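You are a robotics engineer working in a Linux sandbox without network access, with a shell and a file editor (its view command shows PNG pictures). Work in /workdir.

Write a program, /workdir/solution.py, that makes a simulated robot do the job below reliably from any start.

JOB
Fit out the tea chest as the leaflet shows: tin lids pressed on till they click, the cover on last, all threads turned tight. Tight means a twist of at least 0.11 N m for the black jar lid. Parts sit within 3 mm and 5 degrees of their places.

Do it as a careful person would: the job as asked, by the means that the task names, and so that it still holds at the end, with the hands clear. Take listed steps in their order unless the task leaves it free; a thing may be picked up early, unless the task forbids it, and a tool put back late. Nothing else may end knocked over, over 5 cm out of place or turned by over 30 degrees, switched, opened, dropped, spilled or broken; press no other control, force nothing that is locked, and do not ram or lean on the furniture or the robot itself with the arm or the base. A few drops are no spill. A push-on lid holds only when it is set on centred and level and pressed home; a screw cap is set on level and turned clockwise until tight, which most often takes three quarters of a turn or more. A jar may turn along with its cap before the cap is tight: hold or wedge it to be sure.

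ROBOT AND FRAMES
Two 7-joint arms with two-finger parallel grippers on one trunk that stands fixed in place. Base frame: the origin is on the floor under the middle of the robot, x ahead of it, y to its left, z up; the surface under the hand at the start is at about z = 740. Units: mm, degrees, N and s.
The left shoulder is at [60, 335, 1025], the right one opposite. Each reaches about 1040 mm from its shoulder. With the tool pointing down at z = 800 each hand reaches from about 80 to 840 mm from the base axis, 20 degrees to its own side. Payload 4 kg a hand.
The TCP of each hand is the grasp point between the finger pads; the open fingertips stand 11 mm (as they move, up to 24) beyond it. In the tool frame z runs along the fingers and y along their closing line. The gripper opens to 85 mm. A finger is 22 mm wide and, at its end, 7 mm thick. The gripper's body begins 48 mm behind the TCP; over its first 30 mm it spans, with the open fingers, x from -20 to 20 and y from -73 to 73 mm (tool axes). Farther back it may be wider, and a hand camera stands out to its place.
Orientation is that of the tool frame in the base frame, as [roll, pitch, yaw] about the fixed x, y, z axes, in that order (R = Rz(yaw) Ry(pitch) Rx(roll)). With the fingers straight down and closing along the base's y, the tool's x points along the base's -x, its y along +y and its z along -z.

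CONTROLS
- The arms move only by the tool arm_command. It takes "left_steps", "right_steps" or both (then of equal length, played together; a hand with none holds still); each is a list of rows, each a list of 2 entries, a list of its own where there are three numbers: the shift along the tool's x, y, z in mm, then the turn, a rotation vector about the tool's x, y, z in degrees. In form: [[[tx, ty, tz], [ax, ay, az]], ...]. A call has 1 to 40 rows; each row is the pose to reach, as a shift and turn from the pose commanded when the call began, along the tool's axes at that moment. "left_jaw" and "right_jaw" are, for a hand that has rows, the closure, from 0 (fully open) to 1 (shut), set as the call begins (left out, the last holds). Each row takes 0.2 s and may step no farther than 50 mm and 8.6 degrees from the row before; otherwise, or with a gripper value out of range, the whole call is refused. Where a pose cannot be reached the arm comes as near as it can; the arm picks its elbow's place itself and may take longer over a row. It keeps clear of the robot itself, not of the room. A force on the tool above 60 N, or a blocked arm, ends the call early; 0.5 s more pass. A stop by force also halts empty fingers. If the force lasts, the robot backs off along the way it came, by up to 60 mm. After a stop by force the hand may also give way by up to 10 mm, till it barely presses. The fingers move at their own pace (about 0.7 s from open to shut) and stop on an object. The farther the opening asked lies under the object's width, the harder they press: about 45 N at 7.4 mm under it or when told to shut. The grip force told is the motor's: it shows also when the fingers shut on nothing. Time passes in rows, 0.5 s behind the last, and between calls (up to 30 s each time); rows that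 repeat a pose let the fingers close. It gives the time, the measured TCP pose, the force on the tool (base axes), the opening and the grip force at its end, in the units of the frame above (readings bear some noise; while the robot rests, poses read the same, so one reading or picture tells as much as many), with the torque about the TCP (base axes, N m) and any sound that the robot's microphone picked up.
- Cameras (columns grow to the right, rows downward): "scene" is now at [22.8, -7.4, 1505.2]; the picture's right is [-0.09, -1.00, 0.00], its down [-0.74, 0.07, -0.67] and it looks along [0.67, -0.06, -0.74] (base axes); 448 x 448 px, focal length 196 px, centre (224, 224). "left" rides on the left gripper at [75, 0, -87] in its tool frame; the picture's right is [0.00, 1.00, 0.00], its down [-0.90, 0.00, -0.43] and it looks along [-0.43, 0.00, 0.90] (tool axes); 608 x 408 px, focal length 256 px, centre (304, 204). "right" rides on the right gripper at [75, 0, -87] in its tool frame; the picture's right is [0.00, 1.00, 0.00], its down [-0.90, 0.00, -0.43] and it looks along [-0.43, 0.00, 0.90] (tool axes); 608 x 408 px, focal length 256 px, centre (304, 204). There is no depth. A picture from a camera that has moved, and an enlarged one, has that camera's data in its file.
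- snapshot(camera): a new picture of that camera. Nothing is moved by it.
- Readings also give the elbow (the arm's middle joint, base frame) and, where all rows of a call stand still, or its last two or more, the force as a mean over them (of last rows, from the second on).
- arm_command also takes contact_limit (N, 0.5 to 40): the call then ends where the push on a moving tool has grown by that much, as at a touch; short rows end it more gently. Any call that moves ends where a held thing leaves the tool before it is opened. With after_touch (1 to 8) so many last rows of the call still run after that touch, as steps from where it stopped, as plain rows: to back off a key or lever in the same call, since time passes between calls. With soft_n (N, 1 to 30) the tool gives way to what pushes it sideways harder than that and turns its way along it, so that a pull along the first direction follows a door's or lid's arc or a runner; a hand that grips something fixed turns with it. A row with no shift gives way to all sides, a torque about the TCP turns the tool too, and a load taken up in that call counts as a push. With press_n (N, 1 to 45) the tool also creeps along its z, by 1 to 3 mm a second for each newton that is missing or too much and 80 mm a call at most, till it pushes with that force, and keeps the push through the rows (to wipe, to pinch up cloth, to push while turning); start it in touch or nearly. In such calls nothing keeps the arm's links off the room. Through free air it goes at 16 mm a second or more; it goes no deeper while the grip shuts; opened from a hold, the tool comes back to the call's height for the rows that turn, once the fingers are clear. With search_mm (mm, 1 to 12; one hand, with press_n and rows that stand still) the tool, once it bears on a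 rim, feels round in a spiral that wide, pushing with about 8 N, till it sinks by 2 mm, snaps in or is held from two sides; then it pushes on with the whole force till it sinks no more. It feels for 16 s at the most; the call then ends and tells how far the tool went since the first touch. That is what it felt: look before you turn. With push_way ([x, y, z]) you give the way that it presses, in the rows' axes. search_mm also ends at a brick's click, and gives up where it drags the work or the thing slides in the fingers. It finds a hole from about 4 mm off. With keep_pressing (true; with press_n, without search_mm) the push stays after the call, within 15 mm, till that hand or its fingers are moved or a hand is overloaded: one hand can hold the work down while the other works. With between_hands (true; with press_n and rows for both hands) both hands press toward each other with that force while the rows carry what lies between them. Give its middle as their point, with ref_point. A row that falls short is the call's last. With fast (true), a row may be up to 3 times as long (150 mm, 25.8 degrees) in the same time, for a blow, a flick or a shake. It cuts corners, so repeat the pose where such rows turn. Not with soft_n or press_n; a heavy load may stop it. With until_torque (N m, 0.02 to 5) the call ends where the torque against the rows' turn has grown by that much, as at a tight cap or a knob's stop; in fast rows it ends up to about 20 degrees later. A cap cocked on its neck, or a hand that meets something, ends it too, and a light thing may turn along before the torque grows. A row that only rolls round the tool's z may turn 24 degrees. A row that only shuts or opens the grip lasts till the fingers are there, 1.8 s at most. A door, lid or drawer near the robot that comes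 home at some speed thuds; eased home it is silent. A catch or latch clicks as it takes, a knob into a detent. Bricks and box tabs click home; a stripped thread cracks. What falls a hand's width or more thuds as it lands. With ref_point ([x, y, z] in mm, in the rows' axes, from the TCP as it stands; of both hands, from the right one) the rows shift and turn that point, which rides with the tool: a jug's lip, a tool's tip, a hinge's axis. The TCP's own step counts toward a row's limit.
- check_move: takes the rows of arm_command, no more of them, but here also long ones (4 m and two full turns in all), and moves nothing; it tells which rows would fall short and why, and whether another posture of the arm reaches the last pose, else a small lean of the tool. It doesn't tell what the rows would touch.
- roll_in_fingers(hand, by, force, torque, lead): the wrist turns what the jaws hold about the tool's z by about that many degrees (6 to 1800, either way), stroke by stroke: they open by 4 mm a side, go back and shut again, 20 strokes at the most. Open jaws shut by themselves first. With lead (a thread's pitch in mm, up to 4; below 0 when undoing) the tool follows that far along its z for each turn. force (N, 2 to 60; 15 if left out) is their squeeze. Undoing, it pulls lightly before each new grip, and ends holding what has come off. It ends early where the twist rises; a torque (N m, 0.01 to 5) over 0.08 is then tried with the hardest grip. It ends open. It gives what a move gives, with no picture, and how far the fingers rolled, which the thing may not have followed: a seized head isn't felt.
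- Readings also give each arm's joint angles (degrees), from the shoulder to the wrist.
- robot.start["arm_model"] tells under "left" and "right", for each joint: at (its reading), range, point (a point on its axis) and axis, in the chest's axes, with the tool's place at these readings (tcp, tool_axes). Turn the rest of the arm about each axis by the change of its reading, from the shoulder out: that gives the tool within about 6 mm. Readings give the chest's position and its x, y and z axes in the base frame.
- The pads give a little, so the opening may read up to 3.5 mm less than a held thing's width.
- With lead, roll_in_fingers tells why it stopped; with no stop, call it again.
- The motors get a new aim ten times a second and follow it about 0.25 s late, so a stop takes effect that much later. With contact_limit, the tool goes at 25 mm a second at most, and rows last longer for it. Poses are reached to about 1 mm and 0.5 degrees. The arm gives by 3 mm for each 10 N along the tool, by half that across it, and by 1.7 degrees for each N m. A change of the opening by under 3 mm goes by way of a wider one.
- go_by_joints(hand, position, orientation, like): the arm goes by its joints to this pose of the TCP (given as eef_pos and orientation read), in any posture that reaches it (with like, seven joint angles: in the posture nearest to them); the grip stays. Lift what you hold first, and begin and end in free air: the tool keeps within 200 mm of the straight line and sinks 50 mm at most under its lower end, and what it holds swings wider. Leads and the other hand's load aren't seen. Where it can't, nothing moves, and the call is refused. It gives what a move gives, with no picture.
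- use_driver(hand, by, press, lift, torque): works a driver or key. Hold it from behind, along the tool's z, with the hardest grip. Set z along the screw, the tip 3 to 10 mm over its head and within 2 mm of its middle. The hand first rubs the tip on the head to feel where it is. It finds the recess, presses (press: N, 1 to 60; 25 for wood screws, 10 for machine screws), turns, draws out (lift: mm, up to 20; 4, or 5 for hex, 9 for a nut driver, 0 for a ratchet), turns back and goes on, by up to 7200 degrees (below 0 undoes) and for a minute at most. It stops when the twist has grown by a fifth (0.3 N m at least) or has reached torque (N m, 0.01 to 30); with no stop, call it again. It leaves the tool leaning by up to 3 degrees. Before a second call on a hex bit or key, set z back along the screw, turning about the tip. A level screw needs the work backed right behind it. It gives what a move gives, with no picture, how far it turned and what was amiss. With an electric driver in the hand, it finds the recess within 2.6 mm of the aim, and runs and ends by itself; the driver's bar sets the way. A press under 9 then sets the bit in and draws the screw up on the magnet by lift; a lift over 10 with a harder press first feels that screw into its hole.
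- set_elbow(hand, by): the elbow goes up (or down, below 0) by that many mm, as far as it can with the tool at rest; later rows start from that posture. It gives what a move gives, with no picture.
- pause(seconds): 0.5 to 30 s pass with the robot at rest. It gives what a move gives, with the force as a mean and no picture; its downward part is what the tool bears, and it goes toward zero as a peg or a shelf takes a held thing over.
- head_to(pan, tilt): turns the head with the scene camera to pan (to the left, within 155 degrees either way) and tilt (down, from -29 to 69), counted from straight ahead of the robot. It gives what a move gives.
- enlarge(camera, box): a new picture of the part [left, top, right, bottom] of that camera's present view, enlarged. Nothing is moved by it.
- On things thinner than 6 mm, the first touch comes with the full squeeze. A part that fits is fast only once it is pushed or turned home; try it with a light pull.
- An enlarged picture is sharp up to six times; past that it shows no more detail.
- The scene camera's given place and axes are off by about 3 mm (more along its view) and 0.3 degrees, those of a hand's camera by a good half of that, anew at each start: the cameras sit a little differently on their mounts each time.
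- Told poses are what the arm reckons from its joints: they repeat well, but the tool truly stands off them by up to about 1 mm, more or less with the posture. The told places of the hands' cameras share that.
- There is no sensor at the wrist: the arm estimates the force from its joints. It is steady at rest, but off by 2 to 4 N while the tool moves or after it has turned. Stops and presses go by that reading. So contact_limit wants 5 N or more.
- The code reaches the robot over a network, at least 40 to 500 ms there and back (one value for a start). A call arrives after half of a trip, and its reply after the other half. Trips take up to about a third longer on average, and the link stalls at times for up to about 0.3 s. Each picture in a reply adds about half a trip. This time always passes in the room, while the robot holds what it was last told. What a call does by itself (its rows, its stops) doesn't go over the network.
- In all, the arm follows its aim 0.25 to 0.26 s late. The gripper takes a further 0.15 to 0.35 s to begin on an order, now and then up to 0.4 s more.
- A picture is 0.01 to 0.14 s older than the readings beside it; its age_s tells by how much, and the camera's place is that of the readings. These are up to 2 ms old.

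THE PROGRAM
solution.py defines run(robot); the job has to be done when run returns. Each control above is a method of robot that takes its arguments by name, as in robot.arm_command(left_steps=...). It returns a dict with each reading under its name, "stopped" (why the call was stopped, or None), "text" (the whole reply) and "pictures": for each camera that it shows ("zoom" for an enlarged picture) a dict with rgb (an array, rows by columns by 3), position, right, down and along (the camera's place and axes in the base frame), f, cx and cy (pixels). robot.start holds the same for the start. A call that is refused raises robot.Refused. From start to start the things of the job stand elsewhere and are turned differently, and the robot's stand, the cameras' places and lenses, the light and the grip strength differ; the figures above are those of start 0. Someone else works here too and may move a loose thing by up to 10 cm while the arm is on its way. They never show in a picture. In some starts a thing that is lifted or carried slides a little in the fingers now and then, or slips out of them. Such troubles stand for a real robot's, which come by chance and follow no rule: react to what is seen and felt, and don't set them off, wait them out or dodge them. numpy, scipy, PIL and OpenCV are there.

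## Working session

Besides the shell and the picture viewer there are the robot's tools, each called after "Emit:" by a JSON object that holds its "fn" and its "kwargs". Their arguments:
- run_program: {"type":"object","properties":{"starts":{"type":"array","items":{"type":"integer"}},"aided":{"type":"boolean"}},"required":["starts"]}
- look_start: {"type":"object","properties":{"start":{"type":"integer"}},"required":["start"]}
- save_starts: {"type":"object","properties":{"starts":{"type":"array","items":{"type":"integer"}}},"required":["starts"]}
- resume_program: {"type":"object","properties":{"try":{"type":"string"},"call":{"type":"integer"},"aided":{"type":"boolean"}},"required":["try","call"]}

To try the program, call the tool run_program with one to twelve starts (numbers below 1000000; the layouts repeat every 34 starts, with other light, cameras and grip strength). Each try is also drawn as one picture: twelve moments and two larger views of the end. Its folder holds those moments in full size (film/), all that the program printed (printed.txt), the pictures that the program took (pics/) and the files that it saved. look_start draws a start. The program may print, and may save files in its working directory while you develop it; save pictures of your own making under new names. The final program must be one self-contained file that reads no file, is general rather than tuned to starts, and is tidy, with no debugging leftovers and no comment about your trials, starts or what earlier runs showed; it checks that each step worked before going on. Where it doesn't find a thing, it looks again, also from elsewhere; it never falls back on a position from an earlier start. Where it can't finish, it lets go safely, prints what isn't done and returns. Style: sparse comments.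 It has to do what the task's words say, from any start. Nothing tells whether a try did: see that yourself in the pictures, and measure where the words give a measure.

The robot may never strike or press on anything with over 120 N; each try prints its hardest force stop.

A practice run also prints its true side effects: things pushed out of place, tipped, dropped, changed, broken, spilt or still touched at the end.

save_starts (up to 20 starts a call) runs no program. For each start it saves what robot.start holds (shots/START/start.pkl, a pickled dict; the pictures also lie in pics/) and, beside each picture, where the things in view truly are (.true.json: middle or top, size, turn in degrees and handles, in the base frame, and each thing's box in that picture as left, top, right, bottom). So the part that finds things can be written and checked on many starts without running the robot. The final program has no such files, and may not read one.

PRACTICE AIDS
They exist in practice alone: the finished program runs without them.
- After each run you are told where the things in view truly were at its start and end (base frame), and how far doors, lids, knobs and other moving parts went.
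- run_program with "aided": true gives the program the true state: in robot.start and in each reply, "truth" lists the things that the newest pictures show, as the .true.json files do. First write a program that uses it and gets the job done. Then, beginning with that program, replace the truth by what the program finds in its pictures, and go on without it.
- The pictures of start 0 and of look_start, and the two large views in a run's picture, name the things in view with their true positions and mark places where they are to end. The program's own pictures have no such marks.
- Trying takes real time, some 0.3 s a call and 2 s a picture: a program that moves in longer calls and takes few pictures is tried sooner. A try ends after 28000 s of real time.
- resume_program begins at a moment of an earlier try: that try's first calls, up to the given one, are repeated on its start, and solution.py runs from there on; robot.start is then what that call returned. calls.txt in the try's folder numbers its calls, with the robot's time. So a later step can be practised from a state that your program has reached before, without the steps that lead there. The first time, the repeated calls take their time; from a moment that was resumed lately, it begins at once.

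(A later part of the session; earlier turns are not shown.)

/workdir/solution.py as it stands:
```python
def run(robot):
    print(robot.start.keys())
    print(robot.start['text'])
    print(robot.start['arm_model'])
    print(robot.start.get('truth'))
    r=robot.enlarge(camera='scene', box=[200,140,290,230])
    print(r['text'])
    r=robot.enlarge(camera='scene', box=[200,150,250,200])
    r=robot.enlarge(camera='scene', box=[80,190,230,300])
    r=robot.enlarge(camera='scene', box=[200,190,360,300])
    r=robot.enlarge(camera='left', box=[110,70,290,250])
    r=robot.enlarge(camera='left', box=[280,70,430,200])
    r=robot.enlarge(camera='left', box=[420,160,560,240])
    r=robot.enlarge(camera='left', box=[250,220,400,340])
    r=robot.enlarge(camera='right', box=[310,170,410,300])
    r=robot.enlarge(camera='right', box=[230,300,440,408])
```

View /workdir/tmp/all.png

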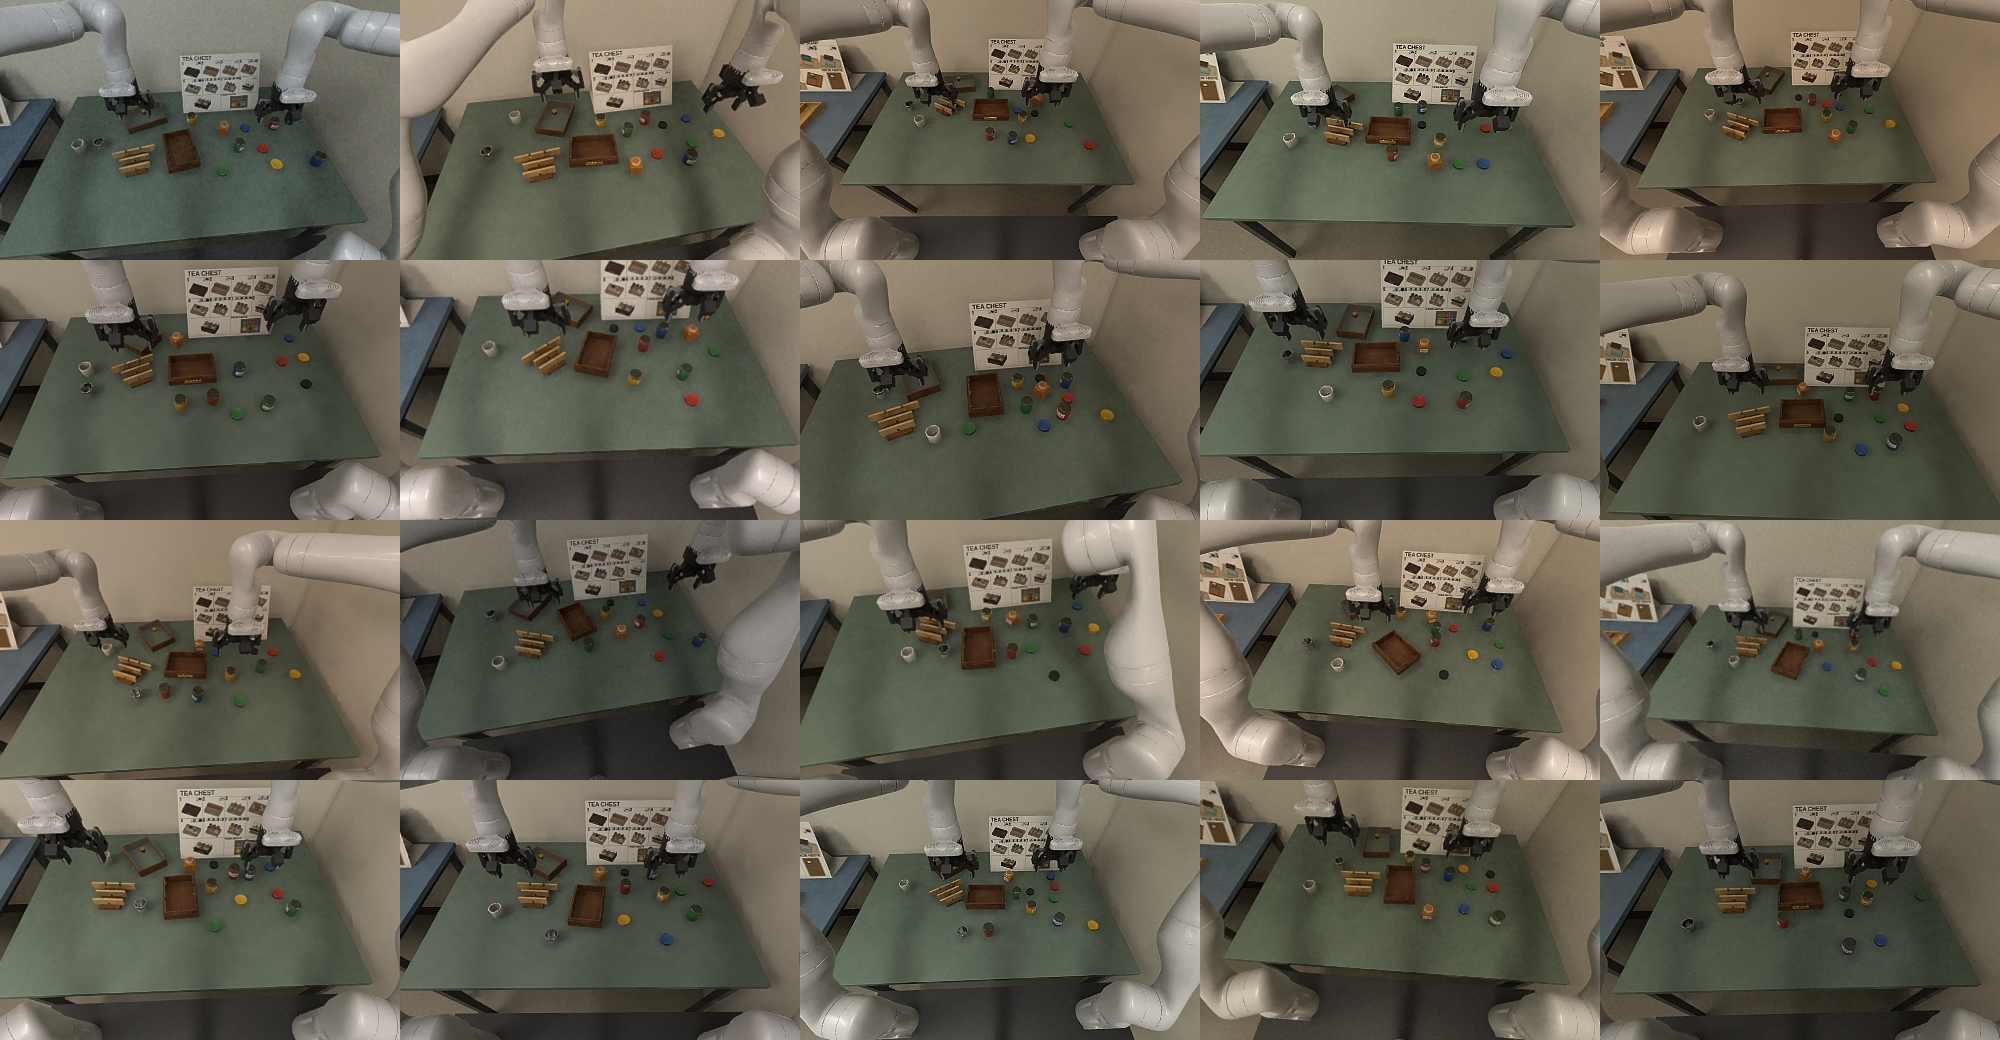

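```bash
cd /workdir; cat > lib0.py <<'E'
import numpy as np, math
from scipy.spatial.transform import Rotation as Rot
DOWN=np.diag([-1.,1,-1])
def Rz(a): return Rot.from_euler('z',a,degrees=True).as_matrix()
def Ry(a): return Rot.from_euler('y',a,degrees=True).as_matrix()
def Rx(a): return Rot.from_euler('x',a,degrees=True).as_matrix()
class B:
    def __init__(s,robot):
        s.r=robot; s.last=robot.start
    def pose(s,h):
        return np.array(s.last[h+'_eef_pos'],float),Rot.from_euler('xyz',s.last[h+'_orientation'],degrees=True).as_matrix()
    def rows(s,h,p,R,step=45,astep=8):
        p0,R0=s.pose(h)
        d=R0.T@(np.array(p,float)-p0); rv=Rot.from_matrix(R0.T@R).as_rotvec(degrees=True)
        n=max(1,math.ceil(np.linalg.norm(d)/step),math.ceil(np.linalg.norm(rv)/astep))
        return [[(d*k/n).tolist(),(rv*k/n).tolist()] for k in range(1,n+1)]
    def go(s,h,p,R,jaw=None,step=45,hold=0,**kw):
        rows=s.rows(h,p,R,step); rows+=[rows[-1]]*hold
        a={h+'_steps':rows}
        if jaw is not None: a[h+'_jaw']=jaw
        s.last=s.r.arm_command(**a,**kw)
        return s.last
def proj(c,P):
    d=np.array(P,float)-np.array(c['position'])
    z=d@np.array(c['along'])
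    return np.stack([c['cx']+c['f']*(d@np.array(c['right']))/z,c['cy']+c['f']*(d@np.array(c['down']))/z],-1)
E
cat lib0.py > solution.py; cat >> solution.py <<'E'
import time
def run(robot):
    b=B(robot)
    t=time.time()
    r=b.go('right',[400,-600,1050],DOWN)
    print(r['text'],r['pictures'].keys(),time.time()-t)
    r=robot.snapshot(camera='scene')
    print(r['text'],time.time()-t)
    c=r['pictures']['scene']
    u,v=proj(c,[880,-160,850])
    r=robot.enlarge(camera='scene',box=[int(u-60),int(v-60),int(u+60),int(v+60)])
    print(r['text'],time.time()-t)
E
```

```text
(no output)
```

Emit:
{"fn": "run_program", "kwargs": {"starts": [1,2,3,4,5,6,7,8,11,13,16,19], "aided": true}}

```text
start 1: the program ran to its end; ended at 2 s after 3 calls; force stops 0; side effects: none; picture: runs/003_start1/film.png
truly, at the start (base frame, mm): tea chest middle [571.0, -76.0, 764.0], turned -94.0 degrees; long divider middle [576.0, 155.0, 767.0], turned -84.0 degrees; short divider middle [535.0, 151.0, 767.0], turned -84.0 degrees; short divider middle [493.0, 146.0, 767.0], turned -84.0 degrees; green tea tin middle [652.0, -250.0, 770.0], turned 160.0 degrees; red tea tin middle [714.0, -353.0, 770.0], turned -173.0 degrees; blue tea tin middle [460.0, -467.0, 770.0], turned -86.0 degrees; yellow tea tin middle [729.0, -137.0, 770.0], turned -174.0 degrees; honey jar middle [463.0, -231.0, 770.0], turned 82.0 degrees; drip cup middle [824.0, 270.0, 765.0], turned 135.0 degrees; strainer basket middle [624.0, 365.0, 762.0], turned -70.0 degrees; chest cover middle [797.0, 77.0, 774.0], turned 161.0 degrees; green tin lid middle [545.0, -527.0, 747.0], turned -49.0 degrees; red tin lid middle [515.0, -347.0, 747.0], turned 148.0 degrees; blue tin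 lid middle [698.0, -567.0, 747.0], turned 74.0 degrees; yellow tin lid middle [576.0, -671.0, 747.0], turned 51.0 degrees
truly, at the end (base frame, mm): tea chest middle [571.0, -76.0, 764.0], turned -94.0 degrees; long divider middle [576.0, 155.0, 767.0], turned -84.0 degrees; short divider middle [535.0, 151.0, 767.0], turned -84.0 degrees; short divider middle [493.0, 146.0, 767.0], turned -84.0 degrees; green tea tin middle [652.0, -250.0, 770.0], turned 160.0 degrees; red tea tin middle [714.0, -353.0, 770.0], turned -173.0 degrees; blue tea tin middle [460.0, -467.0, 770.0], turned -86.0 degrees; yellow tea tin middle [729.0, -137.0, 770.0], turned -174.0 degrees; honey jar middle [463.0, -231.0, 770.0], turned 82.0 degrees; drip cup middle [824.0, 270.0, 765.0], turned 135.0 degrees; strainer basket middle [624.0, 365.0, 762.0], turned -70.0 degrees; chest cover middle [797.0, 77.0, 774.0], turned 161.0 degrees; green tin lid middle [545.0, -527.0, 747.0], turned -49.0 degrees; red tin lid middle [515.0, -347.0, 747.0], turned 148.0 degrees; blue tin lid middle [698.0, -567.0, 747.0], turned 74.0 degrees; yellow tin lid middle [576.0, -671.0, 747.0], turned 51.0 degrees
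clock: 1.4
left_eef_pos: [542.8, 21.0, 1088.2]
left_orientation: [180.0, 0.0, -179.9]
left_force: [-0.1, 0.5, 0.2]
left_torque: [-0.04, 0.19, 0.06]
left_width: 85.1
left_finger_force: 0.1
left_joint angles: [30.0, 38.8, -6.6, 43.3, 4.2, 98.0, 145.3]
left_elbow: [291.0, 203.0, 1353.1]
right_eef_pos: [400.0, -600.6, 1050.1]
right_orientation: [179.8, -0.1, -180.0]
right_force: [-0.1, 1.9, 0.1]
right_torque: [-0.23, -0.01, 0.02]
right_width: 85.1
right_finger_force: 0.0
right_joint angles: [-3.2, 22.3, 52.5, 85.7, -17.8, 80.9, -123.5]
right_elbow: [224.3, -347.0, 1412.0]
right joints allow a turn about the tool's z of: [90.0, -320.0]
chest position: [0.1, -0.1, 1024.8]
chest axes: [[1.0, 0.0, 0.0], [0.0, 1.0, 0.0], [0.0, 0.0, 1.0]]
head pan, tilt: [-9.9, 46.5] dict_keys([]) 1.0888152122497559
taken 1.632554292678833
3.73 times; it has an f, cx and cy of its own 2.170135498046875

start 2: the program ran to its end; ended at 5 s after 3 calls; force stops 0; side effects: none; picture: runs/003_start2/film.png
truly, at the start (base frame, mm): tea chest middle [717.0, 47.0, 764.0], turned -90.0 degrees; long divider middle [791.0, 282.0, 767.0], turned -118.0 degrees; short divider middle [754.0, 302.0, 767.0], turned -118.0 degrees; short divider middle [717.0, 321.0, 767.0], turned -118.0 degrees; green tea tin middle [852.0, 54.0, 770.0], turned 31.0 degrees; red tea tin middle [535.0, 48.0, 770.0], turned 4.0 degrees; blue tea tin middle [513.0, -65.0, 770.0], turned -44.0 degrees; yellow tea tin middle [649.0, -128.0, 770.0], turned -37.0 degrees; honey jar middle [797.0, -233.0, 770.0], turned 157.0 degrees; drip cup middle [622.0, 429.0, 765.0], turned -118.0 degrees; strainer basket middle [741.0, 522.0, 762.0], turned 73.0 degrees; chest cover middle [953.0, 263.0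, 774.0], turned 99.0 degrees; green tin lid middle [625.0, -388.0, 747.0], turned 78.0 degrees; red tin lid middle [484.0, -454.0, 747.0], turned 158.0 degrees; blue tin lid middle [725.0, -110.0, 747.0], turned 1.0 degrees; yellow tin lid middle [522.0, -160.0, 747.0], turned -106.0 degrees
truly, at the end (base frame, mm): tea chest middle [717.0, 47.0, 764.0], turned -90.0 degrees; long divider middle [791.0, 282.0, 767.0], turned -118.0 degrees; short divider middle [754.0, 302.0, 767.0], turned -118.0 degrees; short divider middle [717.0, 321.0, 767.0], turned -118.0 degrees; green tea tin middle [852.0, 54.0, 770.0], turned 31.0 degrees; red tea tin middle [535.0, 48.0, 770.0], turned 4.0 degrees; blue tea tin middle [513.0, -65.0, 770.0], turned -44.0 degrees; yellow tea tin middle [649.0, -128.0, 770.0], turned -37.0 degrees; honey jar middle [797.0, -233.0, 770.0], turned 157.0 degrees; drip cup middle [622.0, 429.0, 765.0], turned -118.0 degrees; strainer basket middle [741.0, 522.0, 762.0], turned 73.0 degrees; chest cover middle [953.0, 263.0, 774.0], turned 99.0 degrees; green tin lid middle [625.0, -388.0, 747.0], turned 78.0 degrees; red tin lid middle [484.0, -454.0, 747.0], turned 158.0 degrees; blue tin lid middle [725.0, -110.0, 747.0], turned 1.0 degrees; yellow tin lid middle [522.0, -160.0, 747.0], turned -106.0 degrees
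clock: 4.1
left_eef_pos: [494.0, 226.0, 1029.6]
left_orientation: [180.0, 0.0, -180.0]
left_force: [-0.3, 0.2, 0.0]
left_torque: [0.12, -0.06, 0.07]
left_width: 85.1
left_finger_force: 0.0
left_joint angles: [-7.7, 22.9, -31.1, 84.3, 12.0, 76.1, 155.7]
left_elbow: [219.0, 358.0, 1414.2]
right_eef_pos: [400.9, -599.3, 1050.1]
right_orientation: [179.9, 0.0, 179.9]
right_force: [-0.3, 0.2, 0.0]
right_torque: [-0.03, -0.08, -0.15]
right_width: 85.1
right_finger_force: 0.1
right_joint angles: [-81.9, 46.6, -92.6, 83.0, 46.9, 96.6, 175.2]
right_elbow: [91.0, -630.1, 1318.0]
right joints allow a turn about the tool's z of: [360.0, -10.0]
chest position: [-0.0, -0.0, 1025.0]
chest axes: [[1.0, 0.0, 0.0], [0.0, 1.0, 0.0], [0.0, 0.0, 1.0]]
head pan, tilt: [-0.2, 51.3] dict_keys([]) 2.5669071674346924
taken 3.167177438735962
3.73 times; it has an f, cx and cy of its own 3.841928482055664

start 3: the program ran to its end; ended at 4 s after 3 calls; force stops 0; side effects: none; picture: runs/003_start3/film.png
truly, at the start (base frame, mm): tea chest middle [696.0, 61.0, 764.0], turned -93.0 degrees; long divider middle [727.0, 276.0, 767.0], turned -102.0 degrees; short divider middle [686.0, 285.0, 767.0], turned -102.0 degrees; short divider middle [645.0, 294.0, 767.0], turned -102.0 degrees; green tea tin middle [834.0, 21.0, 770.0], turned 46.0 degrees; red tea tin middle [559.0, 42.0, 770.0], turned -12.0 degrees; blue tea tin middle [852.0, -100.0, 770.0], turned -54.0 degrees; yellow tea tin middle [631.0, -166.0, 770.0], turned -127.0 degrees; honey jar middle [525.0, -133.0, 770.0], turned 10.0 degrees; drip cup middle [623.0, 495.0, 765.0], turned 83.0 degrees; strainer basket middle [731.0, 430.0, 762.0], turned -125.0 degrees; chest cover middle [910.0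, 382.0, 774.0], turned 143.0 degrees; green tin lid middle [527.0, -238.0, 747.0], turned 55.0 degrees; red tin lid middle [731.0, -401.0, 747.0], turned -131.0 degrees; blue tin lid middle [530.0, -339.0, 747.0], turned 94.0 degrees; black jar lid middle [749.0, -95.0, 747.0], turned -39.0 degrees
truly, at the end (base frame, mm): tea chest middle [696.0, 61.0, 764.0], turned -93.0 degrees; long divider middle [727.0, 276.0, 767.0], turned -102.0 degrees; short divider middle [686.0, 285.0, 767.0], turned -102.0 degrees; short divider middle [645.0, 294.0, 767.0], turned -102.0 degrees; green tea tin middle [834.0, 21.0, 770.0], turned 46.0 degrees; red tea tin middle [559.0, 42.0, 770.0], turned -12.0 degrees; blue tea tin middle [852.0, -100.0, 770.0], turned -54.0 degrees; yellow tea tin middle [631.0, -166.0, 770.0], turned -127.0 degrees; honey jar middle [525.0, -133.0, 770.0], turned 10.0 degrees; drip cup middle [623.0, 495.0, 765.0], turned 83.0 degrees; chest cover middle [910.0, 382.0, 774.0], turned 143.0 degrees; green tin lid middle [527.0, -238.0, 747.0], turned 55.0 degrees; red tin lid middle [731.0, -401.0, 747.0], turned -131.0 degrees; blue tin lid middle [530.0, -339.0, 747.0], turned 94.0 degrees; yellow tin lid middle [746.0, -502.0, 747.0], turned 69.0 degrees; black jar lid middle [749.0, -95.0, 747.0], turned -39.0 degrees
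clock: 3.2
left_eef_pos: [492.9, 229.4, 1017.9]
left_orientation: [180.0, 0.0, -180.0]
left_force: [0.1, -1.4, 0.2]
left_torque: [0.17, -0.22, -0.09]
left_width: 85.2
left_finger_force: 0.0
left_joint angles: [-8.5, 23.2, -31.5, 86.3, 12.3, 73.9, 155.6]
left_elbow: [219.9, 360.0, 1413.1]
right_eef_pos: [400.6, -599.2, 1050.6]
right_orientation: [-180.0, 0.0, 179.9]
right_force: [0.1, 0.0, -2.0]
right_torque: [-0.13, 0.03, -0.09]
right_width: 85.2
right_finger_force: 0.0
right_joint angles: [-81.9, 46.6, -92.7, 83.0, 47.0, 96.7, 175.1]
right_elbow: [90.0, -629.9, 1317.7]
right joints allow a turn about the tool's z of: [360.0, -10.0]
chest position: [0.0, -0.2, 1024.8]
chest axes: [[1.0, 0.0, 0.0], [0.0, 1.0, 0.0], [0.0, 0.0, 1.0]]
head pan, tilt: [1.0, 46.3] dict_keys([]) 3.081176519393921
taken 3.6212270259857178
3.73 times; it has an f, cx and cy of its own 4.0818190574646

start 4: the program ran to its end; ended at 5 s after 3 calls; force stops 0; side effects: none; picture: runs/003_start4/film.png
truly, at the start (base frame, mm): tea chest middle [572.0, 83.0, 764.0], turned -88.0 degrees; long divider middle [577.0, 291.0, 767.0], turned -111.0 degrees; short divider middle [538.0, 306.0, 767.0], turned -111.0 degrees; short divider middle [499.0, 321.0, 767.0], turned -111.0 degrees; green tea tin middle [514.0, -273.0, 770.0], turned 50.0 degrees; red tea tin middle [710.0, -83.0, 770.0], turned 165.0 degrees; blue tea tin middle [785.0, -250.0, 770.0], turned -112.0 degrees; yellow tea tin middle [588.0, -149.0, 770.0], turned 116.0 degrees; honey jar middle [464.0, -179.0, 770.0], turned 143.0 degrees; drip cup middle [610.0, 468.0, 765.0], turned 92.0 degrees; strainer basket middle [700.0, 329.0, 762.0], turned -63.0 degrees; chest cover middle [904.0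, 188.0, 774.0], turned -23.0 degrees; green tin lid middle [645.0, -400.0, 747.0], turned 43.0 degrees; red tin lid middle [693.0, -165.0, 747.0], turned 0.0 degrees; blue tin lid middle [673.0, -241.0, 747.0], turned 154.0 degrees; yellow tin lid middle [544.0, -488.0, 747.0], turned -176.0 degrees
truly, at the end (base frame, mm): tea chest middle [572.0, 83.0, 764.0], turned -88.0 degrees; long divider middle [577.0, 291.0, 767.0], turned -111.0 degrees; short divider middle [538.0, 306.0, 767.0], turned -111.0 degrees; short divider middle [499.0, 321.0, 767.0], turned -111.0 degrees; green tea tin middle [514.0, -273.0, 770.0], turned 50.0 degrees; red tea tin middle [710.0, -83.0, 770.0], turned 165.0 degrees; blue tea tin middle [785.0, -250.0, 770.0], turned -112.0 degrees; yellow tea tin middle [588.0, -149.0, 770.0], turned 116.0 degrees; honey jar middle [464.0, -179.0, 770.0], turned 143.0 degrees; drip cup middle [610.0, 468.0, 765.0], turned 92.0 degrees; strainer basket middle [700.0, 329.0, 762.0], turned -63.0 degrees; chest cover middle [904.0, 188.0, 774.0], turned -23.0 degrees; green tin lid middle [645.0, -400.0, 747.0], turned 43.0 degrees; red tin lid middle [693.0, -165.0, 747.0], turned 0.0 degrees; blue tin lid middle [673.0, -241.0, 747.0], turned 154.0 degrees; yellow tin lid middle [544.0, -488.0, 747.0], turned -176.0 degrees
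clock: 3.8
left_eef_pos: [423.5, 180.4, 1065.4]
left_orientation: [-180.0, 0.0, -180.0]
left_force: [-1.7, -1.2, 1.3]
left_torque: [0.18, -0.15, -0.05]
left_width: 85.2
left_finger_force: 0.0
left_joint angles: [-2.3, 14.1, -31.7, 88.9, 7.6, 79.0, 150.0]
left_elbow: [159.1, 340.3, 1434.0]
right_eef_pos: [401.3, -598.1, 1050.7]
right_orientation: [180.0, 0.0, 180.0]
right_force: [-1.0, -0.4, 1.5]
right_torque: [0.01, -0.29, 0.13]
right_width: 85.2
right_finger_force: 0.0
right_joint angles: [-81.8, 46.4, -92.4, 83.0, 46.7, 96.5, 175.3]
right_elbow: [91.1, -629.1, 1320.0]
right joints allow a turn about the tool's z of: [360.0, -10.0]
chest position: [-0.1, -0.0, 1024.8]
chest axes: [[1.0, 0.0, 0.0], [0.0, 1.0, 0.0], [0.0, 0.0, 1.0]]
head pan, tilt: [-1.0, 54.4] dict_keys([]) 2.5496459007263184
taken 3.260383129119873
3.73 times; it has an f, cx and cy of its own 4.190432548522949

start 5: the program ran to its end; ended at 3 s after 3 calls; force stops 0; side effects: none; picture: runs/003_start5/film.png
truly, at the start (base frame, mm): tea chest middle [600.0, 1.0, 764.0], turned -88.0 degrees; long divider middle [637.0, 257.0, 767.0], turned -67.0 degrees; short divider middle [598.0, 241.0, 767.0], turned -67.0 degrees; short divider middle [560.0, 225.0, 767.0], turned -67.0 degrees; green tea tin middle [405.0, -287.0, 770.0], turned -91.0 degrees; red tea tin middle [445.0, -78.0, 770.0], turned 69.0 degrees; blue tea tin middle [577.0, -202.0, 770.0], turned -73.0 degrees; yellow tea tin middle [428.0, 51.0, 770.0], turned 117.0 degrees; honey jar middle [776.0, 67.0, 770.0], turned 43.0 degrees; drip cup middle [617.0, 455.0, 765.0], turned -122.0 degrees; strainer basket middle [509.0, 425.0, 762.0], turned -162.0 degrees; chest cover middle [812.0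, 265.0, 774.0], turned 54.0 degrees; green tin lid middle [378.0, -167.0, 747.0], turned 136.0 degrees; red tin lid middle [631.0, -415.0, 747.0], turned -112.0 degrees; blue tin lid middle [778.0, -493.0, 747.0], turned 148.0 degrees; yellow tin lid middle [645.0, -517.0, 747.0], turned 120.0 degrees
truly, at the end (base frame, mm): tea chest middle [600.0, 1.0, 764.0], turned -88.0 degrees; long divider middle [637.0, 257.0, 767.0], turned -67.0 degrees; short divider middle [598.0, 241.0, 767.0], turned -67.0 degrees; short divider middle [560.0, 225.0, 767.0], turned -67.0 degrees; green tea tin middle [405.0, -287.0, 770.0], turned -91.0 degrees; red tea tin middle [445.0, -78.0, 770.0], turned 69.0 degrees; blue tea tin middle [577.0, -202.0, 770.0], turned -73.0 degrees; yellow tea tin middle [428.0, 51.0, 770.0], turned 117.0 degrees; honey jar middle [776.0, 67.0, 770.0], turned 43.0 degrees; drip cup middle [617.0, 455.0, 765.0], turned -122.0 degrees; strainer basket middle [509.0, 425.0, 762.0], turned -162.0 degrees; chest cover middle [812.0, 265.0, 774.0], turned 54.0 degrees; green tin lid middle [378.0, -167.0, 747.0], turned 136.0 degrees; red tin lid middle [631.0, -415.0, 747.0], turned -112.0 degrees; blue tin lid middle [778.0, -493.0, 747.0], turned 148.0 degrees; yellow tin lid middle [645.0, -517.0, 747.0], turned 120.0 degrees
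clock: 3.0
left_eef_pos: [432.7, 154.8, 1078.2]
left_orientation: [180.0, 0.0, -180.0]
left_force: [0.6, -0.6, 0.7]
left_torque: [0.08, 0.02, -0.06]
left_width: 85.2
left_finger_force: 0.0
left_joint angles: [-1.3, 17.3, -36.3, 83.6, 10.2, 82.4, 145.0]
left_elbow: [181.1, 339.2, 1428.0]
right_eef_pos: [400.4, -598.5, 1050.7]
right_orientation: [-180.0, 0.1, 180.0]
right_force: [1.3, 0.4, -1.2]
right_torque: [-0.11, 0.32, 0.0]
right_width: 85.2
right_finger_force: 0.1
right_joint angles: [-82.0, 46.4, -92.6, 83.1, 46.8, 96.6, 175.2]
right_elbow: [90.0, -628.9, 1319.0]
right joints allow a turn about the tool's z of: [360.0, -10.0]
chest position: [-0.0, -0.2, 1024.8]
chest axes: [[1.0, 0.0, 0.0], [0.0, 1.0, 0.0], [0.0, 0.0, 1.0]]
head pan, tilt: [-3.4, 55.4] dict_keys([]) 2.2753565311431885
taken 2.874715566635132
3.73 times; it has an f, cx and cy of its own 3.354954957962036

start 6: the program ran to its end; ended at 3 s after 3 calls; force stops 0; side effects: none; picture: runs/003_start6/film.png
truly, at the start (base frame, mm): tea chest middle [593.0, -12.0, 764.0], turned -15.0 degrees; long divider middle [612.0, 219.0, 767.0], turned -52.0 degrees; short divider middle [578.0, 193.0, 767.0], turned -52.0 degrees; short divider middle [545.0, 167.0, 767.0], turned -52.0 degrees; green tea tin middle [480.0, -354.0, 770.0], turned 135.0 degrees; red tea tin middle [631.0, -214.0, 770.0], turned 127.0 degrees; blue tea tin middle [706.0, -306.0, 770.0], turned 81.0 degrees; yellow tea tin middle [460.0, -155.0, 770.0], turned -19.0 degrees; honey jar middle [689.0, -433.0, 770.0], turned 5.0 degrees; drip cup middle [624.0, 437.0, 765.0], turned 51.0 degrees; strainer basket middle [825.0, 302.0, 762.0], turned 103.0 degrees; chest cover middle [869.0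, 123.0, 774.0], turned 59.0 degrees; green tin lid middle [595.0, -521.0, 747.0], turned -100.0 degrees; red tin lid middle [369.0, -364.0, 747.0], turned -61.0 degrees; blue tin lid middle [750.0, -214.0, 747.0], turned 10.0 degrees; yellow tin lid middle [820.0, -536.0, 747.0], turned -5.0 degrees
truly, at the end (base frame, mm): tea chest middle [593.0, -12.0, 764.0], turned -15.0 degrees; long divider middle [612.0, 219.0, 767.0], turned -52.0 degrees; short divider middle [578.0, 193.0, 767.0], turned -52.0 degrees; short divider middle [545.0, 167.0, 767.0], turned -52.0 degrees; green tea tin middle [480.0, -354.0, 770.0], turned 135.0 degrees; red tea tin middle [631.0, -214.0, 770.0], turned 127.0 degrees; blue tea tin middle [706.0, -306.0, 770.0], turned 81.0 degrees; yellow tea tin middle [460.0, -155.0, 770.0], turned -19.0 degrees; honey jar middle [689.0, -433.0, 770.0], turned 5.0 degrees; drip cup middle [624.0, 437.0, 765.0], turned 51.0 degrees; strainer basket middle [825.0, 302.0, 762.0], turned 103.0 degrees; chest cover middle [869.0, 123.0, 774.0], turned 59.0 degrees; green tin lid middle [595.0, -521.0, 747.0], turned -100.0 degrees; red tin lid middle [369.0, -364.0, 747.0], turned -61.0 degrees; blue tin lid middle [750.0, -214.0, 747.0], turned 10.0 degrees; yellow tin lid middle [820.0, -536.0, 747.0], turned -5.0 degrees
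clock: 2.4
left_eef_pos: [441.0, 131.2, 1047.4]
left_orientation: [-180.0, 0.1, -180.0]
left_force: [-0.8, -0.3, 0.6]
left_torque: [-0.09, -0.15, -0.05]
left_width: 85.3
left_finger_force: 0.0
left_joint angles: [-2.7, 22.6, -44.3, 84.8, 15.9, 79.0, 137.6]
left_elbow: [217.0, 344.0, 1415.0]
right_eef_pos: [399.0, -599.9, 1049.7]
right_orientation: [179.8, 0.1, 179.9]
right_force: [-1.1, 1.1, 1.1]
right_torque: [-0.13, -0.06, -0.02]
right_width: 85.3
right_finger_force: 0.1
right_joint angles: [-82.4, 46.5, -92.6, 83.3, 46.7, 96.4, 175.4]
right_elbow: [88.1, -630.0, 1319.0]
right joints allow a turn about the tool's z of: [360.0, -10.0]
chest position: [-0.1, -0.1, 1024.9]
chest axes: [[1.0, -0.0001, 0.0], [0.0001, 1.0, 0.0], [0.0, 0.0, 1.0]]
head pan, tilt: [-2.2, 59.7] dict_keys([]) 2.165163516998291
taken 2.7159883975982666
3.73 times; it has an f, cx and cy of its own 3.274498224258423

start 7: the program ran to its end; ended at 4 s after 3 calls; force stops 0; side effects: none; picture: runs/003_start7/film.png
truly, at the start (base frame, mm): tea chest middle [652.0, -54.0, 764.0], turned 179.0 degrees; long divider middle [616.0, 301.0, 767.0], turned -76.0 degrees; short divider middle [575.0, 291.0, 767.0], turned -76.0 degrees; short divider middle [534.0, 280.0, 767.0], turned -76.0 degrees; green tea tin middle [558.0, -213.0, 770.0], turned 83.0 degrees; red tea tin middle [504.0, -349.0, 770.0], turned -162.0 degrees; blue tea tin middle [662.0, -419.0, 770.0], turned 140.0 degrees; yellow tea tin middle [690.0, -206.0, 770.0], turned -179.0 degrees; honey jar middle [630.0, -299.0, 770.0], turned 37.0 degrees; drip cup middle [487.0, 149.0, 765.0], turned 15.0 degrees; strainer basket middle [732.0, 377.0, 762.0], turned 42.0 degrees; chest cover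 middle [796.0, 224.0, 774.0], turned 17.0 degrees; green tin lid middle [502.0, 21.0, 747.0], turned 98.0 degrees; red tin lid middle [582.0, -403.0, 747.0], turned 89.0 degrees; blue tin lid middle [468.0, -263.0, 747.0], turned 49.0 degrees; yellow tin lid middle [472.0, -522.0, 747.0], turned 52.0 degrees
truly, at the end (base frame, mm): tea chest middle [652.0, -54.0, 764.0], turned 179.0 degrees; long divider middle [616.0, 301.0, 767.0], turned -76.0 degrees; short divider middle [575.0, 291.0, 767.0], turned -76.0 degrees; short divider middle [534.0, 280.0, 767.0], turned -76.0 degrees; green tea tin middle [558.0, -213.0, 770.0], turned 83.0 degrees; red tea tin middle [504.0, -349.0, 770.0], turned -162.0 degrees; blue tea tin middle [662.0, -419.0, 770.0], turned 140.0 degrees; yellow tea tin middle [690.0, -206.0, 770.0], turned -179.0 degrees; honey jar middle [630.0, -299.0, 770.0], turned 37.0 degrees; drip cup middle [487.0, 149.0, 765.0], turned 15.0 degrees; strainer basket middle [732.0, 377.0, 762.0], turned 42.0 degrees; chest cover middle [796.0, 224.0, 774.0], turned 17.0 degrees; green tin lid middle [502.0, 21.0, 747.0], turned 98.0 degrees; red tin lid middle [582.0, -403.0, 747.0], turned 89.0 degrees; blue tin lid middle [468.0, -263.0, 747.0], turned 49.0 degrees; yellow tin lid middle [472.0, -522.0, 747.0], turned 52.0 degrees
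clock: 3.2
left_eef_pos: [512.2, 182.2, 1012.3]
left_orientation: [-180.0, 0.1, -180.0]
left_force: [0.8, 0.4, -0.5]
left_torque: [0.02, 0.03, -0.02]
left_width: 85.2
left_finger_force: 0.1
left_joint angles: [-8.0, 30.4, -43.0, 80.6, 20.8, 77.0, 144.4]
left_elbow: [266.1, 365.9, 1389.8]
right_eef_pos: [400.7, -599.3, 1050.2]
right_orientation: [180.0, 0.0, -179.8]
right_force: [-2.3, -0.4, -0.8]
right_torque: [0.07, -0.35, 0.05]
right_width: 85.2
right_finger_force: 0.2
right_joint angles: [-81.9, 46.5, -92.4, 83.0, 46.8, 96.6, 175.5]
right_elbow: [91.0, -628.8, 1319.0]
right joints allow a turn about the tool's z of: [360.0, -10.0]
chest position: [0.0, 0.1, 1024.8]
chest axes: [[1.0, 0.0, 0.0], [0.0, 1.0, 0.0], [0.0, 0.0, 1.0]]
head pan, tilt: [-9.7, 47.3] dict_keys([]) 1.8568975925445557
taken 2.4306888580322266
3.73 times; it has an f, cx and cy of its own 2.9401493072509766

start 8: the program ran to its end; ended at 4 s after 3 calls; force stops 0; side effects: none; picture: runs/003_start8/film.png
truly, at the start (base frame, mm): tea chest middle [652.0, 88.0, 764.0], turned 91.0 degrees; long divider middle [719.0, 333.0, 767.0], turned -96.0 degrees; short divider middle [677.0, 337.0, 767.0], turned -96.0 degrees; short divider middle [635.0, 342.0, 767.0], turned -96.0 degrees; green tea tin middle [775.0, -318.0, 770.0], turned -83.0 degrees; red tea tin middle [428.0, -254.0, 770.0], turned -26.0 degrees; blue tea tin middle [784.0, -37.0, 770.0], turned 142.0 degrees; yellow tea tin middle [481.0, 33.0, 770.0], turned 160.0 degrees; honey jar middle [708.0, -120.0, 770.0], turned -92.0 degrees; drip cup middle [460.0, 267.0, 765.0], turned -86.0 degrees; strainer basket middle [652.0, 468.0, 762.0], turned 71.0 degrees; chest cover middle [887.0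, 199.0, 774.0], turned 170.0 degrees; green tin lid middle [555.0, -278.0, 747.0], turned -71.0 degrees; red tin lid middle [436.0, -85.0, 747.0], turned 134.0 degrees; blue tin lid middle [678.0, -497.0, 747.0], turned -117.0 degrees; yellow tin lid middle [572.0, -421.0, 747.0], turned -71.0 degrees
truly, at the end (base frame, mm): tea chest middle [652.0, 88.0, 764.0], turned 91.0 degrees; long divider middle [719.0, 333.0, 767.0], turned -96.0 degrees; short divider middle [677.0, 337.0, 767.0], turned -96.0 degrees; short divider middle [635.0, 342.0, 767.0], turned -96.0 degrees; green tea tin middle [775.0, -318.0, 770.0], turned -83.0 degrees; red tea tin middle [428.0, -254.0, 770.0], turned -26.0 degrees; blue tea tin middle [784.0, -37.0, 770.0], turned 142.0 degrees; yellow tea tin middle [481.0, 33.0, 770.0], turned 160.0 degrees; honey jar middle [708.0, -120.0, 770.0], turned -92.0 degrees; drip cup middle [460.0, 267.0, 765.0], turned -86.0 degrees; strainer basket middle [652.0, 468.0, 762.0], turned 71.0 degrees; chest cover middle [887.0, 199.0, 774.0], turned 170.0 degrees; green tin lid middle [555.0, -278.0, 747.0], turned -71.0 degrees; red tin lid middle [436.0, -85.0, 747.0], turned 134.0 degrees; blue tin lid middle [678.0, -497.0, 747.0], turned -117.0 degrees; yellow tin lid middle [572.0, -421.0, 747.0], turned -71.0 degrees
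clock: 3.2
left_eef_pos: [477.7, 259.1, 1053.1]
left_orientation: [-180.0, 0.0, -180.0]
left_force: [-0.4, 0.0, 0.4]
left_torque: [0.06, -0.04, 0.02]
left_width: 85.2
left_finger_force: 0.0
left_joint angles: [-7.9, 17.9, -24.0, 85.5, 7.3, 78.3, 163.4]
left_elbow: [184.9, 352.8, 1426.0]
right_eef_pos: [400.5, -599.6, 1050.4]
right_orientation: [180.0, 0.1, 179.9]
right_force: [0.2, 1.6, -0.9]
right_torque: [-0.34, 0.01, -0.07]
right_width: 85.2
right_finger_force: 0.2
right_joint angles: [-82.0, 46.7, -92.9, 83.1, 47.1, 96.7, 175.1]
right_elbow: [89.8, -630.9, 1318.2]
right joints allow a turn about the tool's z of: [360.0, -10.0]
chest position: [0.0, -0.0, 1024.8]
chest axes: [[1.0, 0.0, 0.0], [0.0, 1.0, 0.0], [0.0, 0.0, 1.0]]
head pan, tilt: [-0.8, 56.2] dict_keys([]) 2.0879011154174805
taken 2.6448278427124023
3.73 times; it has an f, cx and cy of its own 3.2004921436309814

start 11: the program ran to its end; ended at 3 s after 3 calls; force stops 0; side effects: none; picture: runs/003_start11/film.png
truly, at the start (base frame, mm): tea chest middle [651.0, 6.0, 764.0], turned 18.0 degrees; long divider middle [579.0, 208.0, 767.0], turned -110.0 degrees; short divider middle [540.0, 222.0, 767.0], turned -110.0 degrees; short divider middle [500.0, 237.0, 767.0], turned -110.0 degrees; green tea tin middle [485.0, -38.0, 770.0], turned 78.0 degrees; red tea tin middle [586.0, -314.0, 770.0], turned -172.0 degrees; blue tea tin middle [430.0, -562.0, 770.0], turned -14.0 degrees; yellow tea tin middle [674.0, -154.0, 770.0], turned 98.0 degrees; honey jar middle [537.0, -207.0, 770.0], turned 85.0 degrees; drip cup middle [454.0, 357.0, 765.0], turned -66.0 degrees; strainer basket middle [749.0, 437.0, 762.0], turned -7.0 degrees; chest cover middle [820.0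, 242.0, 774.0], turned -36.0 degrees; green tin lid middle [496.0, -443.0, 747.0], turned 101.0 degrees; red tin lid middle [385.0, -356.0, 747.0], turned 60.0 degrees; blue tin lid middle [739.0, -374.0, 747.0], turned 145.0 degrees; yellow tin lid middle [639.0, -433.0, 747.0], turned 2.0 degrees
truly, at the end (base frame, mm): tea chest middle [651.0, 6.0, 764.0], turned 18.0 degrees; long divider middle [579.0, 208.0, 767.0], turned -110.0 degrees; short divider middle [540.0, 222.0, 767.0], turned -110.0 degrees; short divider middle [500.0, 237.0, 767.0], turned -110.0 degrees; green tea tin middle [485.0, -38.0, 770.0], turned 78.0 degrees; red tea tin middle [586.0, -314.0, 770.0], turned -172.0 degrees; blue tea tin middle [430.0, -562.0, 770.0], turned -14.0 degrees; yellow tea tin middle [674.0, -154.0, 770.0], turned 98.0 degrees; honey jar middle [537.0, -207.0, 770.0], turned 85.0 degrees; drip cup middle [454.0, 357.0, 765.0], turned -66.0 degrees; strainer basket middle [749.0, 437.0, 762.0], turned -7.0 degrees; chest cover middle [820.0, 242.0, 774.0], turned -36.0 degrees; green tin lid middle [496.0, -443.0, 747.0], turned 101.0 degrees; red tin lid middle [385.0, -356.0, 747.0], turned 60.0 degrees; blue tin lid middle [739.0, -374.0, 747.0], turned 145.0 degrees; yellow tin lid middle [639.0, -433.0, 747.0], turned 2.0 degrees
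clock: 2.4
left_eef_pos: [533.3, 104.4, 1011.9]
left_orientation: [180.0, 0.0, 180.0]
left_force: [1.2, 0.3, 0.7]
left_torque: [0.03, 0.17, 0.18]
left_width: 85.0
left_finger_force: 0.1
left_joint angles: [7.8, 34.8, -32.8, 69.9, 18.3, 80.3, 141.1]
left_elbow: [296.0, 304.0, 1372.0]
right_eef_pos: [400.8, -599.4, 1050.2]
right_orientation: [-180.0, 0.0, 179.9]
right_force: [-0.9, 1.0, -0.9]
right_torque: [-0.27, -0.29, 0.02]
right_width: 85.0
right_finger_force: 0.0
right_joint angles: [0.1, 23.5, 57.7, 86.0, -20.0, 81.5, -121.7]
right_elbow: [233.1, -337.9, 1407.8]
right joints allow a turn about the tool's z of: [90.0, -320.0]
chest position: [0.2, -0.0, 1024.8]
chest axes: [[1.0, 0.0, 0.0], [0.0, 1.0, 0.0], [0.0, 0.0, 1.0]]
head pan, tilt: [-9.3, 56.1] dict_keys([]) 1.6656343936920166
taken 2.189009189605713
3.73 times; it has an f, cx and cy of its own 2.709343910217285

start 13: the program ran to its end; ended at 3 s after 3 calls; force stops 0; side effects: none; picture: runs/003_start13/film.png
truly, at the start (base frame, mm): tea chest middle [498.0, 64.0, 764.0], turned 45.0 degrees; long divider middle [622.0, 331.0, 767.0], turned -98.0 degrees; short divider middle [581.0, 337.0, 767.0], turned -98.0 degrees; short divider middle [539.0, 343.0, 767.0], turned -98.0 degrees; green tea tin middle [650.0, -131.0, 770.0], turned 14.0 degrees; red tea tin middle [572.0, -128.0, 770.0], turned 167.0 degrees; blue tea tin middle [695.0, -409.0, 770.0], turned 5.0 degrees; yellow tea tin middle [749.0, 56.0, 770.0], turned 77.0 degrees; honey jar middle [729.0, -109.0, 770.0], turned -76.0 degrees; drip cup middle [396.0, 318.0, 765.0], turned -171.0 degrees; strainer basket middle [506.0, 501.0, 762.0], turned 146.0 degrees; chest cover middle [814.0, 297.0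, 774.0], turned 127.0 degrees; green tin lid middle [587.0, -452.0, 747.0], turned 0.0 degrees; red tin lid middle [676.0, -230.0, 747.0], turned 164.0 degrees; blue tin lid middle [468.0, -412.0, 747.0], turned 119.0 degrees; yellow tin lid middle [512.0, -305.0, 747.0], turned -169.0 degrees
truly, at the end (base frame, mm): tea chest middle [498.0, 64.0, 764.0], turned 45.0 degrees; long divider middle [622.0, 331.0, 767.0], turned -98.0 degrees; short divider middle [581.0, 337.0, 767.0], turned -98.0 degrees; short divider middle [539.0, 343.0, 767.0], turned -98.0 degrees; green tea tin middle [650.0, -131.0, 770.0], turned 14.0 degrees; red tea tin middle [572.0, -128.0, 770.0], turned 167.0 degrees; blue tea tin middle [695.0, -409.0, 770.0], turned 5.0 degrees; yellow tea tin middle [749.0, 56.0, 770.0], turned 77.0 degrees; honey jar middle [729.0, -109.0, 770.0], turned -76.0 degrees; drip cup middle [396.0, 318.0, 765.0], turned -171.0 degrees; strainer basket middle [506.0, 501.0, 762.0], turned 146.0 degrees; chest cover middle [814.0, 297.0, 774.0], turned 127.0 degrees; green tin lid middle [587.0, -452.0, 747.0], turned 0.0 degrees; red tin lid middle [676.0, -230.0, 747.0], turned 164.0 degrees; blue tin lid middle [468.0, -412.0, 747.0], turned 119.0 degrees; yellow tin lid middle [512.0, -305.0, 747.0], turned -169.0 degrees
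clock: 2.5
left_eef_pos: [441.5, 127.9, 1040.3]
left_orientation: [180.0, 0.0, -179.9]
left_force: [-0.2, 0.3, -1.0]
left_torque: [-0.13, 0.02, 0.14]
left_width: 85.1
left_finger_force: 0.0
left_joint angles: [7.1, 20.2, -29.4, 85.6, 10.1, 76.8, 142.6]
left_elbow: [202.0, 319.1, 1421.2]
right_eef_pos: [400.0, -600.2, 1049.7]
right_orientation: [179.6, 0.2, -180.0]
right_force: [0.9, -0.5, -0.5]
right_torque: [0.25, 0.17, 0.02]
right_width: 85.1
right_finger_force: 0.1
right_joint angles: [-82.4, 46.7, -92.7, 83.1, 46.7, 96.4, 175.5]
right_elbow: [88.1, -631.1, 1318.1]
right joints allow a turn about the tool's z of: [360.0, -10.0]
chest position: [0.0, 0.1, 1024.9]
chest axes: [[1.0, -0.0001, 0.0], [0.0001, 1.0, 0.0], [0.0, 0.0, 1.0]]
head pan, tilt: [4.5, 54.0] dict_keys([]) 1.9192218780517578
taken 2.5959208011627197
3.73 times; it has an f, cx and cy of its own 3.227663993835449

start 16: the program ran to its end; ended at 4 s after 3 calls; force stops 0; side effects: none; picture: runs/003_start16/film.png
truly, at the start (base frame, mm): tea chest middle [585.0, 48.0, 764.0], turned -6.0 degrees; long divider middle [689.0, 282.0, 767.0], turned -93.0 degrees; short divider middle [647.0, 285.0, 767.0], turned -93.0 degrees; short divider middle [605.0, 287.0, 767.0], turned -93.0 degrees; green tea tin middle [534.0, -397.0, 770.0], turned 63.0 degrees; red tea tin middle [684.0, -122.0, 770.0], turned 120.0 degrees; blue tea tin middle [775.0, -259.0, 770.0], turned -37.0 degrees; yellow tea tin middle [637.0, -288.0, 770.0], turned -161.0 degrees; honey jar middle [768.0, -8.0, 770.0], turned 131.0 degrees; drip cup middle [551.0, 432.0, 765.0], turned -95.0 degrees; strainer basket middle [427.0, 182.0, 762.0], turned -67.0 degrees; chest cover middle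 [860.0, 287.0, 774.0], turned -122.0 degrees; green tin lid middle [675.0, -383.0, 747.0], turned 26.0 degrees; red tin lid middle [731.0, -527.0, 747.0], turned 62.0 degrees; blue tin lid middle [423.0, -266.0, 747.0], turned -1.0 degrees; yellow tin lid middle [514.0, -105.0, 747.0], turned -38.0 degrees
truly, at the end (base frame, mm): tea chest middle [585.0, 48.0, 764.0], turned -6.0 degrees; long divider middle [689.0, 282.0, 767.0], turned -93.0 degrees; short divider middle [647.0, 285.0, 767.0], turned -93.0 degrees; short divider middle [605.0, 287.0, 767.0], turned -93.0 degrees; green tea tin middle [534.0, -397.0, 770.0], turned 63.0 degrees; red tea tin middle [684.0, -122.0, 770.0], turned 120.0 degrees; blue tea tin middle [775.0, -259.0, 770.0], turned -37.0 degrees; yellow tea tin middle [637.0, -288.0, 770.0], turned -161.0 degrees; honey jar middle [768.0, -8.0, 770.0], turned 131.0 degrees; drip cup middle [551.0, 432.0, 765.0], turned -95.0 degrees; strainer basket middle [427.0, 182.0, 762.0], turned -67.0 degrees; chest cover middle [860.0, 287.0, 774.0], turned -122.0 degrees; green tin lid middle [675.0, -383.0, 747.0], turned 26.0 degrees; red tin lid middle [731.0, -527.0, 747.0], turned 62.0 degrees; blue tin lid middle [423.0, -266.0, 747.0], turned -1.0 degrees; yellow tin lid middle [514.0, -105.0, 747.0], turned -38.0 degrees
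clock: 3.3
left_eef_pos: [481.4, 251.8, 1048.6]
left_orientation: [180.0, 0.1, 180.0]
left_force: [-0.7, 0.6, 0.8]
left_torque: [-0.09, -0.24, -0.05]
left_width: 85.1
left_finger_force: 0.1
left_joint angles: [-5.2, 18.4, -21.6, 85.3, 6.8, 77.5, 163.2]
left_elbow: [189.0, 348.0, 1424.9]
right_eef_pos: [400.3, -599.3, 1050.3]
right_orientation: [-179.8, -0.1, 179.9]
right_force: [-3.2, -1.2, -0.1]
right_torque: [-0.01, -0.11, 0.07]
right_width: 85.1
right_finger_force: 0.1
right_joint angles: [-81.9, 46.4, -92.4, 83.1, 46.9, 96.6, 175.1]
right_elbow: [90.9, -629.1, 1319.9]
right joints allow a turn about the tool's z of: [360.0, -10.0]
chest position: [-0.0, 0.1, 1024.9]
chest axes: [[1.0, 0.0, 0.0], [0.0, 1.0, 0.0], [0.0, 0.0, 1.0]]
head pan, tilt: [-0.3, 52.4] dict_keys([]) 2.5248754024505615
taken 3.036874294281006
3.73 times; it has an f, cx and cy of its own 3.3984413146972656

start 19: the program ran to its end; ended at 4 s after 3 calls; force stops 0; side effects: none; picture: runs/003_start19/film.png
truly, at the start (base frame, mm): tea chest middle [651.0, -13.0, 764.0], turned -88.0 degrees; long divider middle [678.0, 285.0, 767.0], turned -90.0 degrees; short divider middle [636.0, 284.0, 767.0], turned -90.0 degrees; short divider middle [594.0, 284.0, 767.0], turned -90.0 degrees; green tea tin middle [648.0, -219.0, 770.0], turned -169.0 degrees; red tea tin middle [511.0, 60.0, 770.0], turned 177.0 degrees; blue tea tin middle [386.0, -195.0, 770.0], turned -131.0 degrees; yellow tea tin middle [615.0, -312.0, 770.0], turned -96.0 degrees; honey jar middle [787.0, -45.0, 770.0], turned -41.0 degrees; drip cup middle [905.0, 406.0, 765.0], turned 65.0 degrees; strainer basket middle [495.0, 444.0, 762.0], turned 81.0 degrees; chest cover middle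 [845.0, 149.0, 774.0], turned -2.0 degrees; green tin lid middle [645.0, -578.0, 747.0], turned 111.0 degrees; blue tin lid middle [419.0, -332.0, 747.0], turned -74.0 degrees; yellow tin lid middle [726.0, -367.0, 747.0], turned 65.0 degrees; black jar lid middle [556.0, -229.0, 747.0], turned 71.0 degrees
truly, at the end (base frame, mm): tea chest middle [651.0, -13.0, 764.0], turned -88.0 degrees; long divider middle [678.0, 285.0, 767.0], turned -90.0 degrees; short divider middle [636.0, 284.0, 767.0], turned -90.0 degrees; short divider middle [594.0, 284.0, 767.0], turned -90.0 degrees; green tea tin middle [648.0, -219.0, 770.0], turned -169.0 degrees; red tea tin middle [511.0, 60.0, 770.0], turned 177.0 degrees; blue tea tin middle [386.0, -195.0, 770.0], turned -131.0 degrees; yellow tea tin middle [615.0, -312.0, 770.0], turned -96.0 degrees; honey jar middle [787.0, -45.0, 770.0], turned -41.0 degrees; drip cup middle [905.0, 406.0, 765.0], turned 65.0 degrees; strainer basket middle [495.0, 444.0, 762.0], turned 81.0 degrees; chest cover middle [845.0, 149.0, 774.0], turned -2.0 degrees; green tin lid middle [645.0, -578.0, 747.0], turned 111.0 degrees; red tin lid middle [756.0, -458.0, 747.0], turned -79.0 degrees; blue tin lid middle [419.0, -332.0, 747.0], turned -74.0 degrees; yellow tin lid middle [726.0, -367.0, 747.0], turned 65.0 degrees
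clock: 3.4
left_eef_pos: [509.9, 186.6, 1033.7]
left_orientation: [-180.0, 0.0, 179.8]
left_force: [-0.8, 0.5, 0.1]
left_torque: [-0.01, 0.04, -0.05]
left_width: 85.1
left_finger_force: 0.1
left_joint angles: [-5.6, 27.7, -37.7, 78.5, 16.9, 79.4, 148.2]
left_elbow: [251.0, 356.0, 1398.9]
right_eef_pos: [400.5, -599.4, 1050.9]
right_orientation: [-180.0, 0.0, 180.0]
right_force: [0.0, 0.0, -0.8]
right_torque: [-0.2, 0.27, 0.03]
right_width: 85.1
right_finger_force: 0.0
right_joint angles: [-82.0, 46.5, -92.6, 82.9, 46.8, 96.7, 175.3]
right_elbow: [90.0, -629.8, 1318.9]
right joints allow a turn about the tool's z of: [360.0, -10.0]
chest position: [0.1, -0.0, 1025.0]
chest axes: [[1.0, 0.0, 0.0], [0.0, 1.0, 0.0], [0.0, 0.0, 1.0]]
head pan, tilt: [-1.3, 51.8] dict_keys([]) 2.4962806701660156
taken 3.085007667541504
3.73 times; it has an f, cx and cy of its own 3.6442668437957764
```

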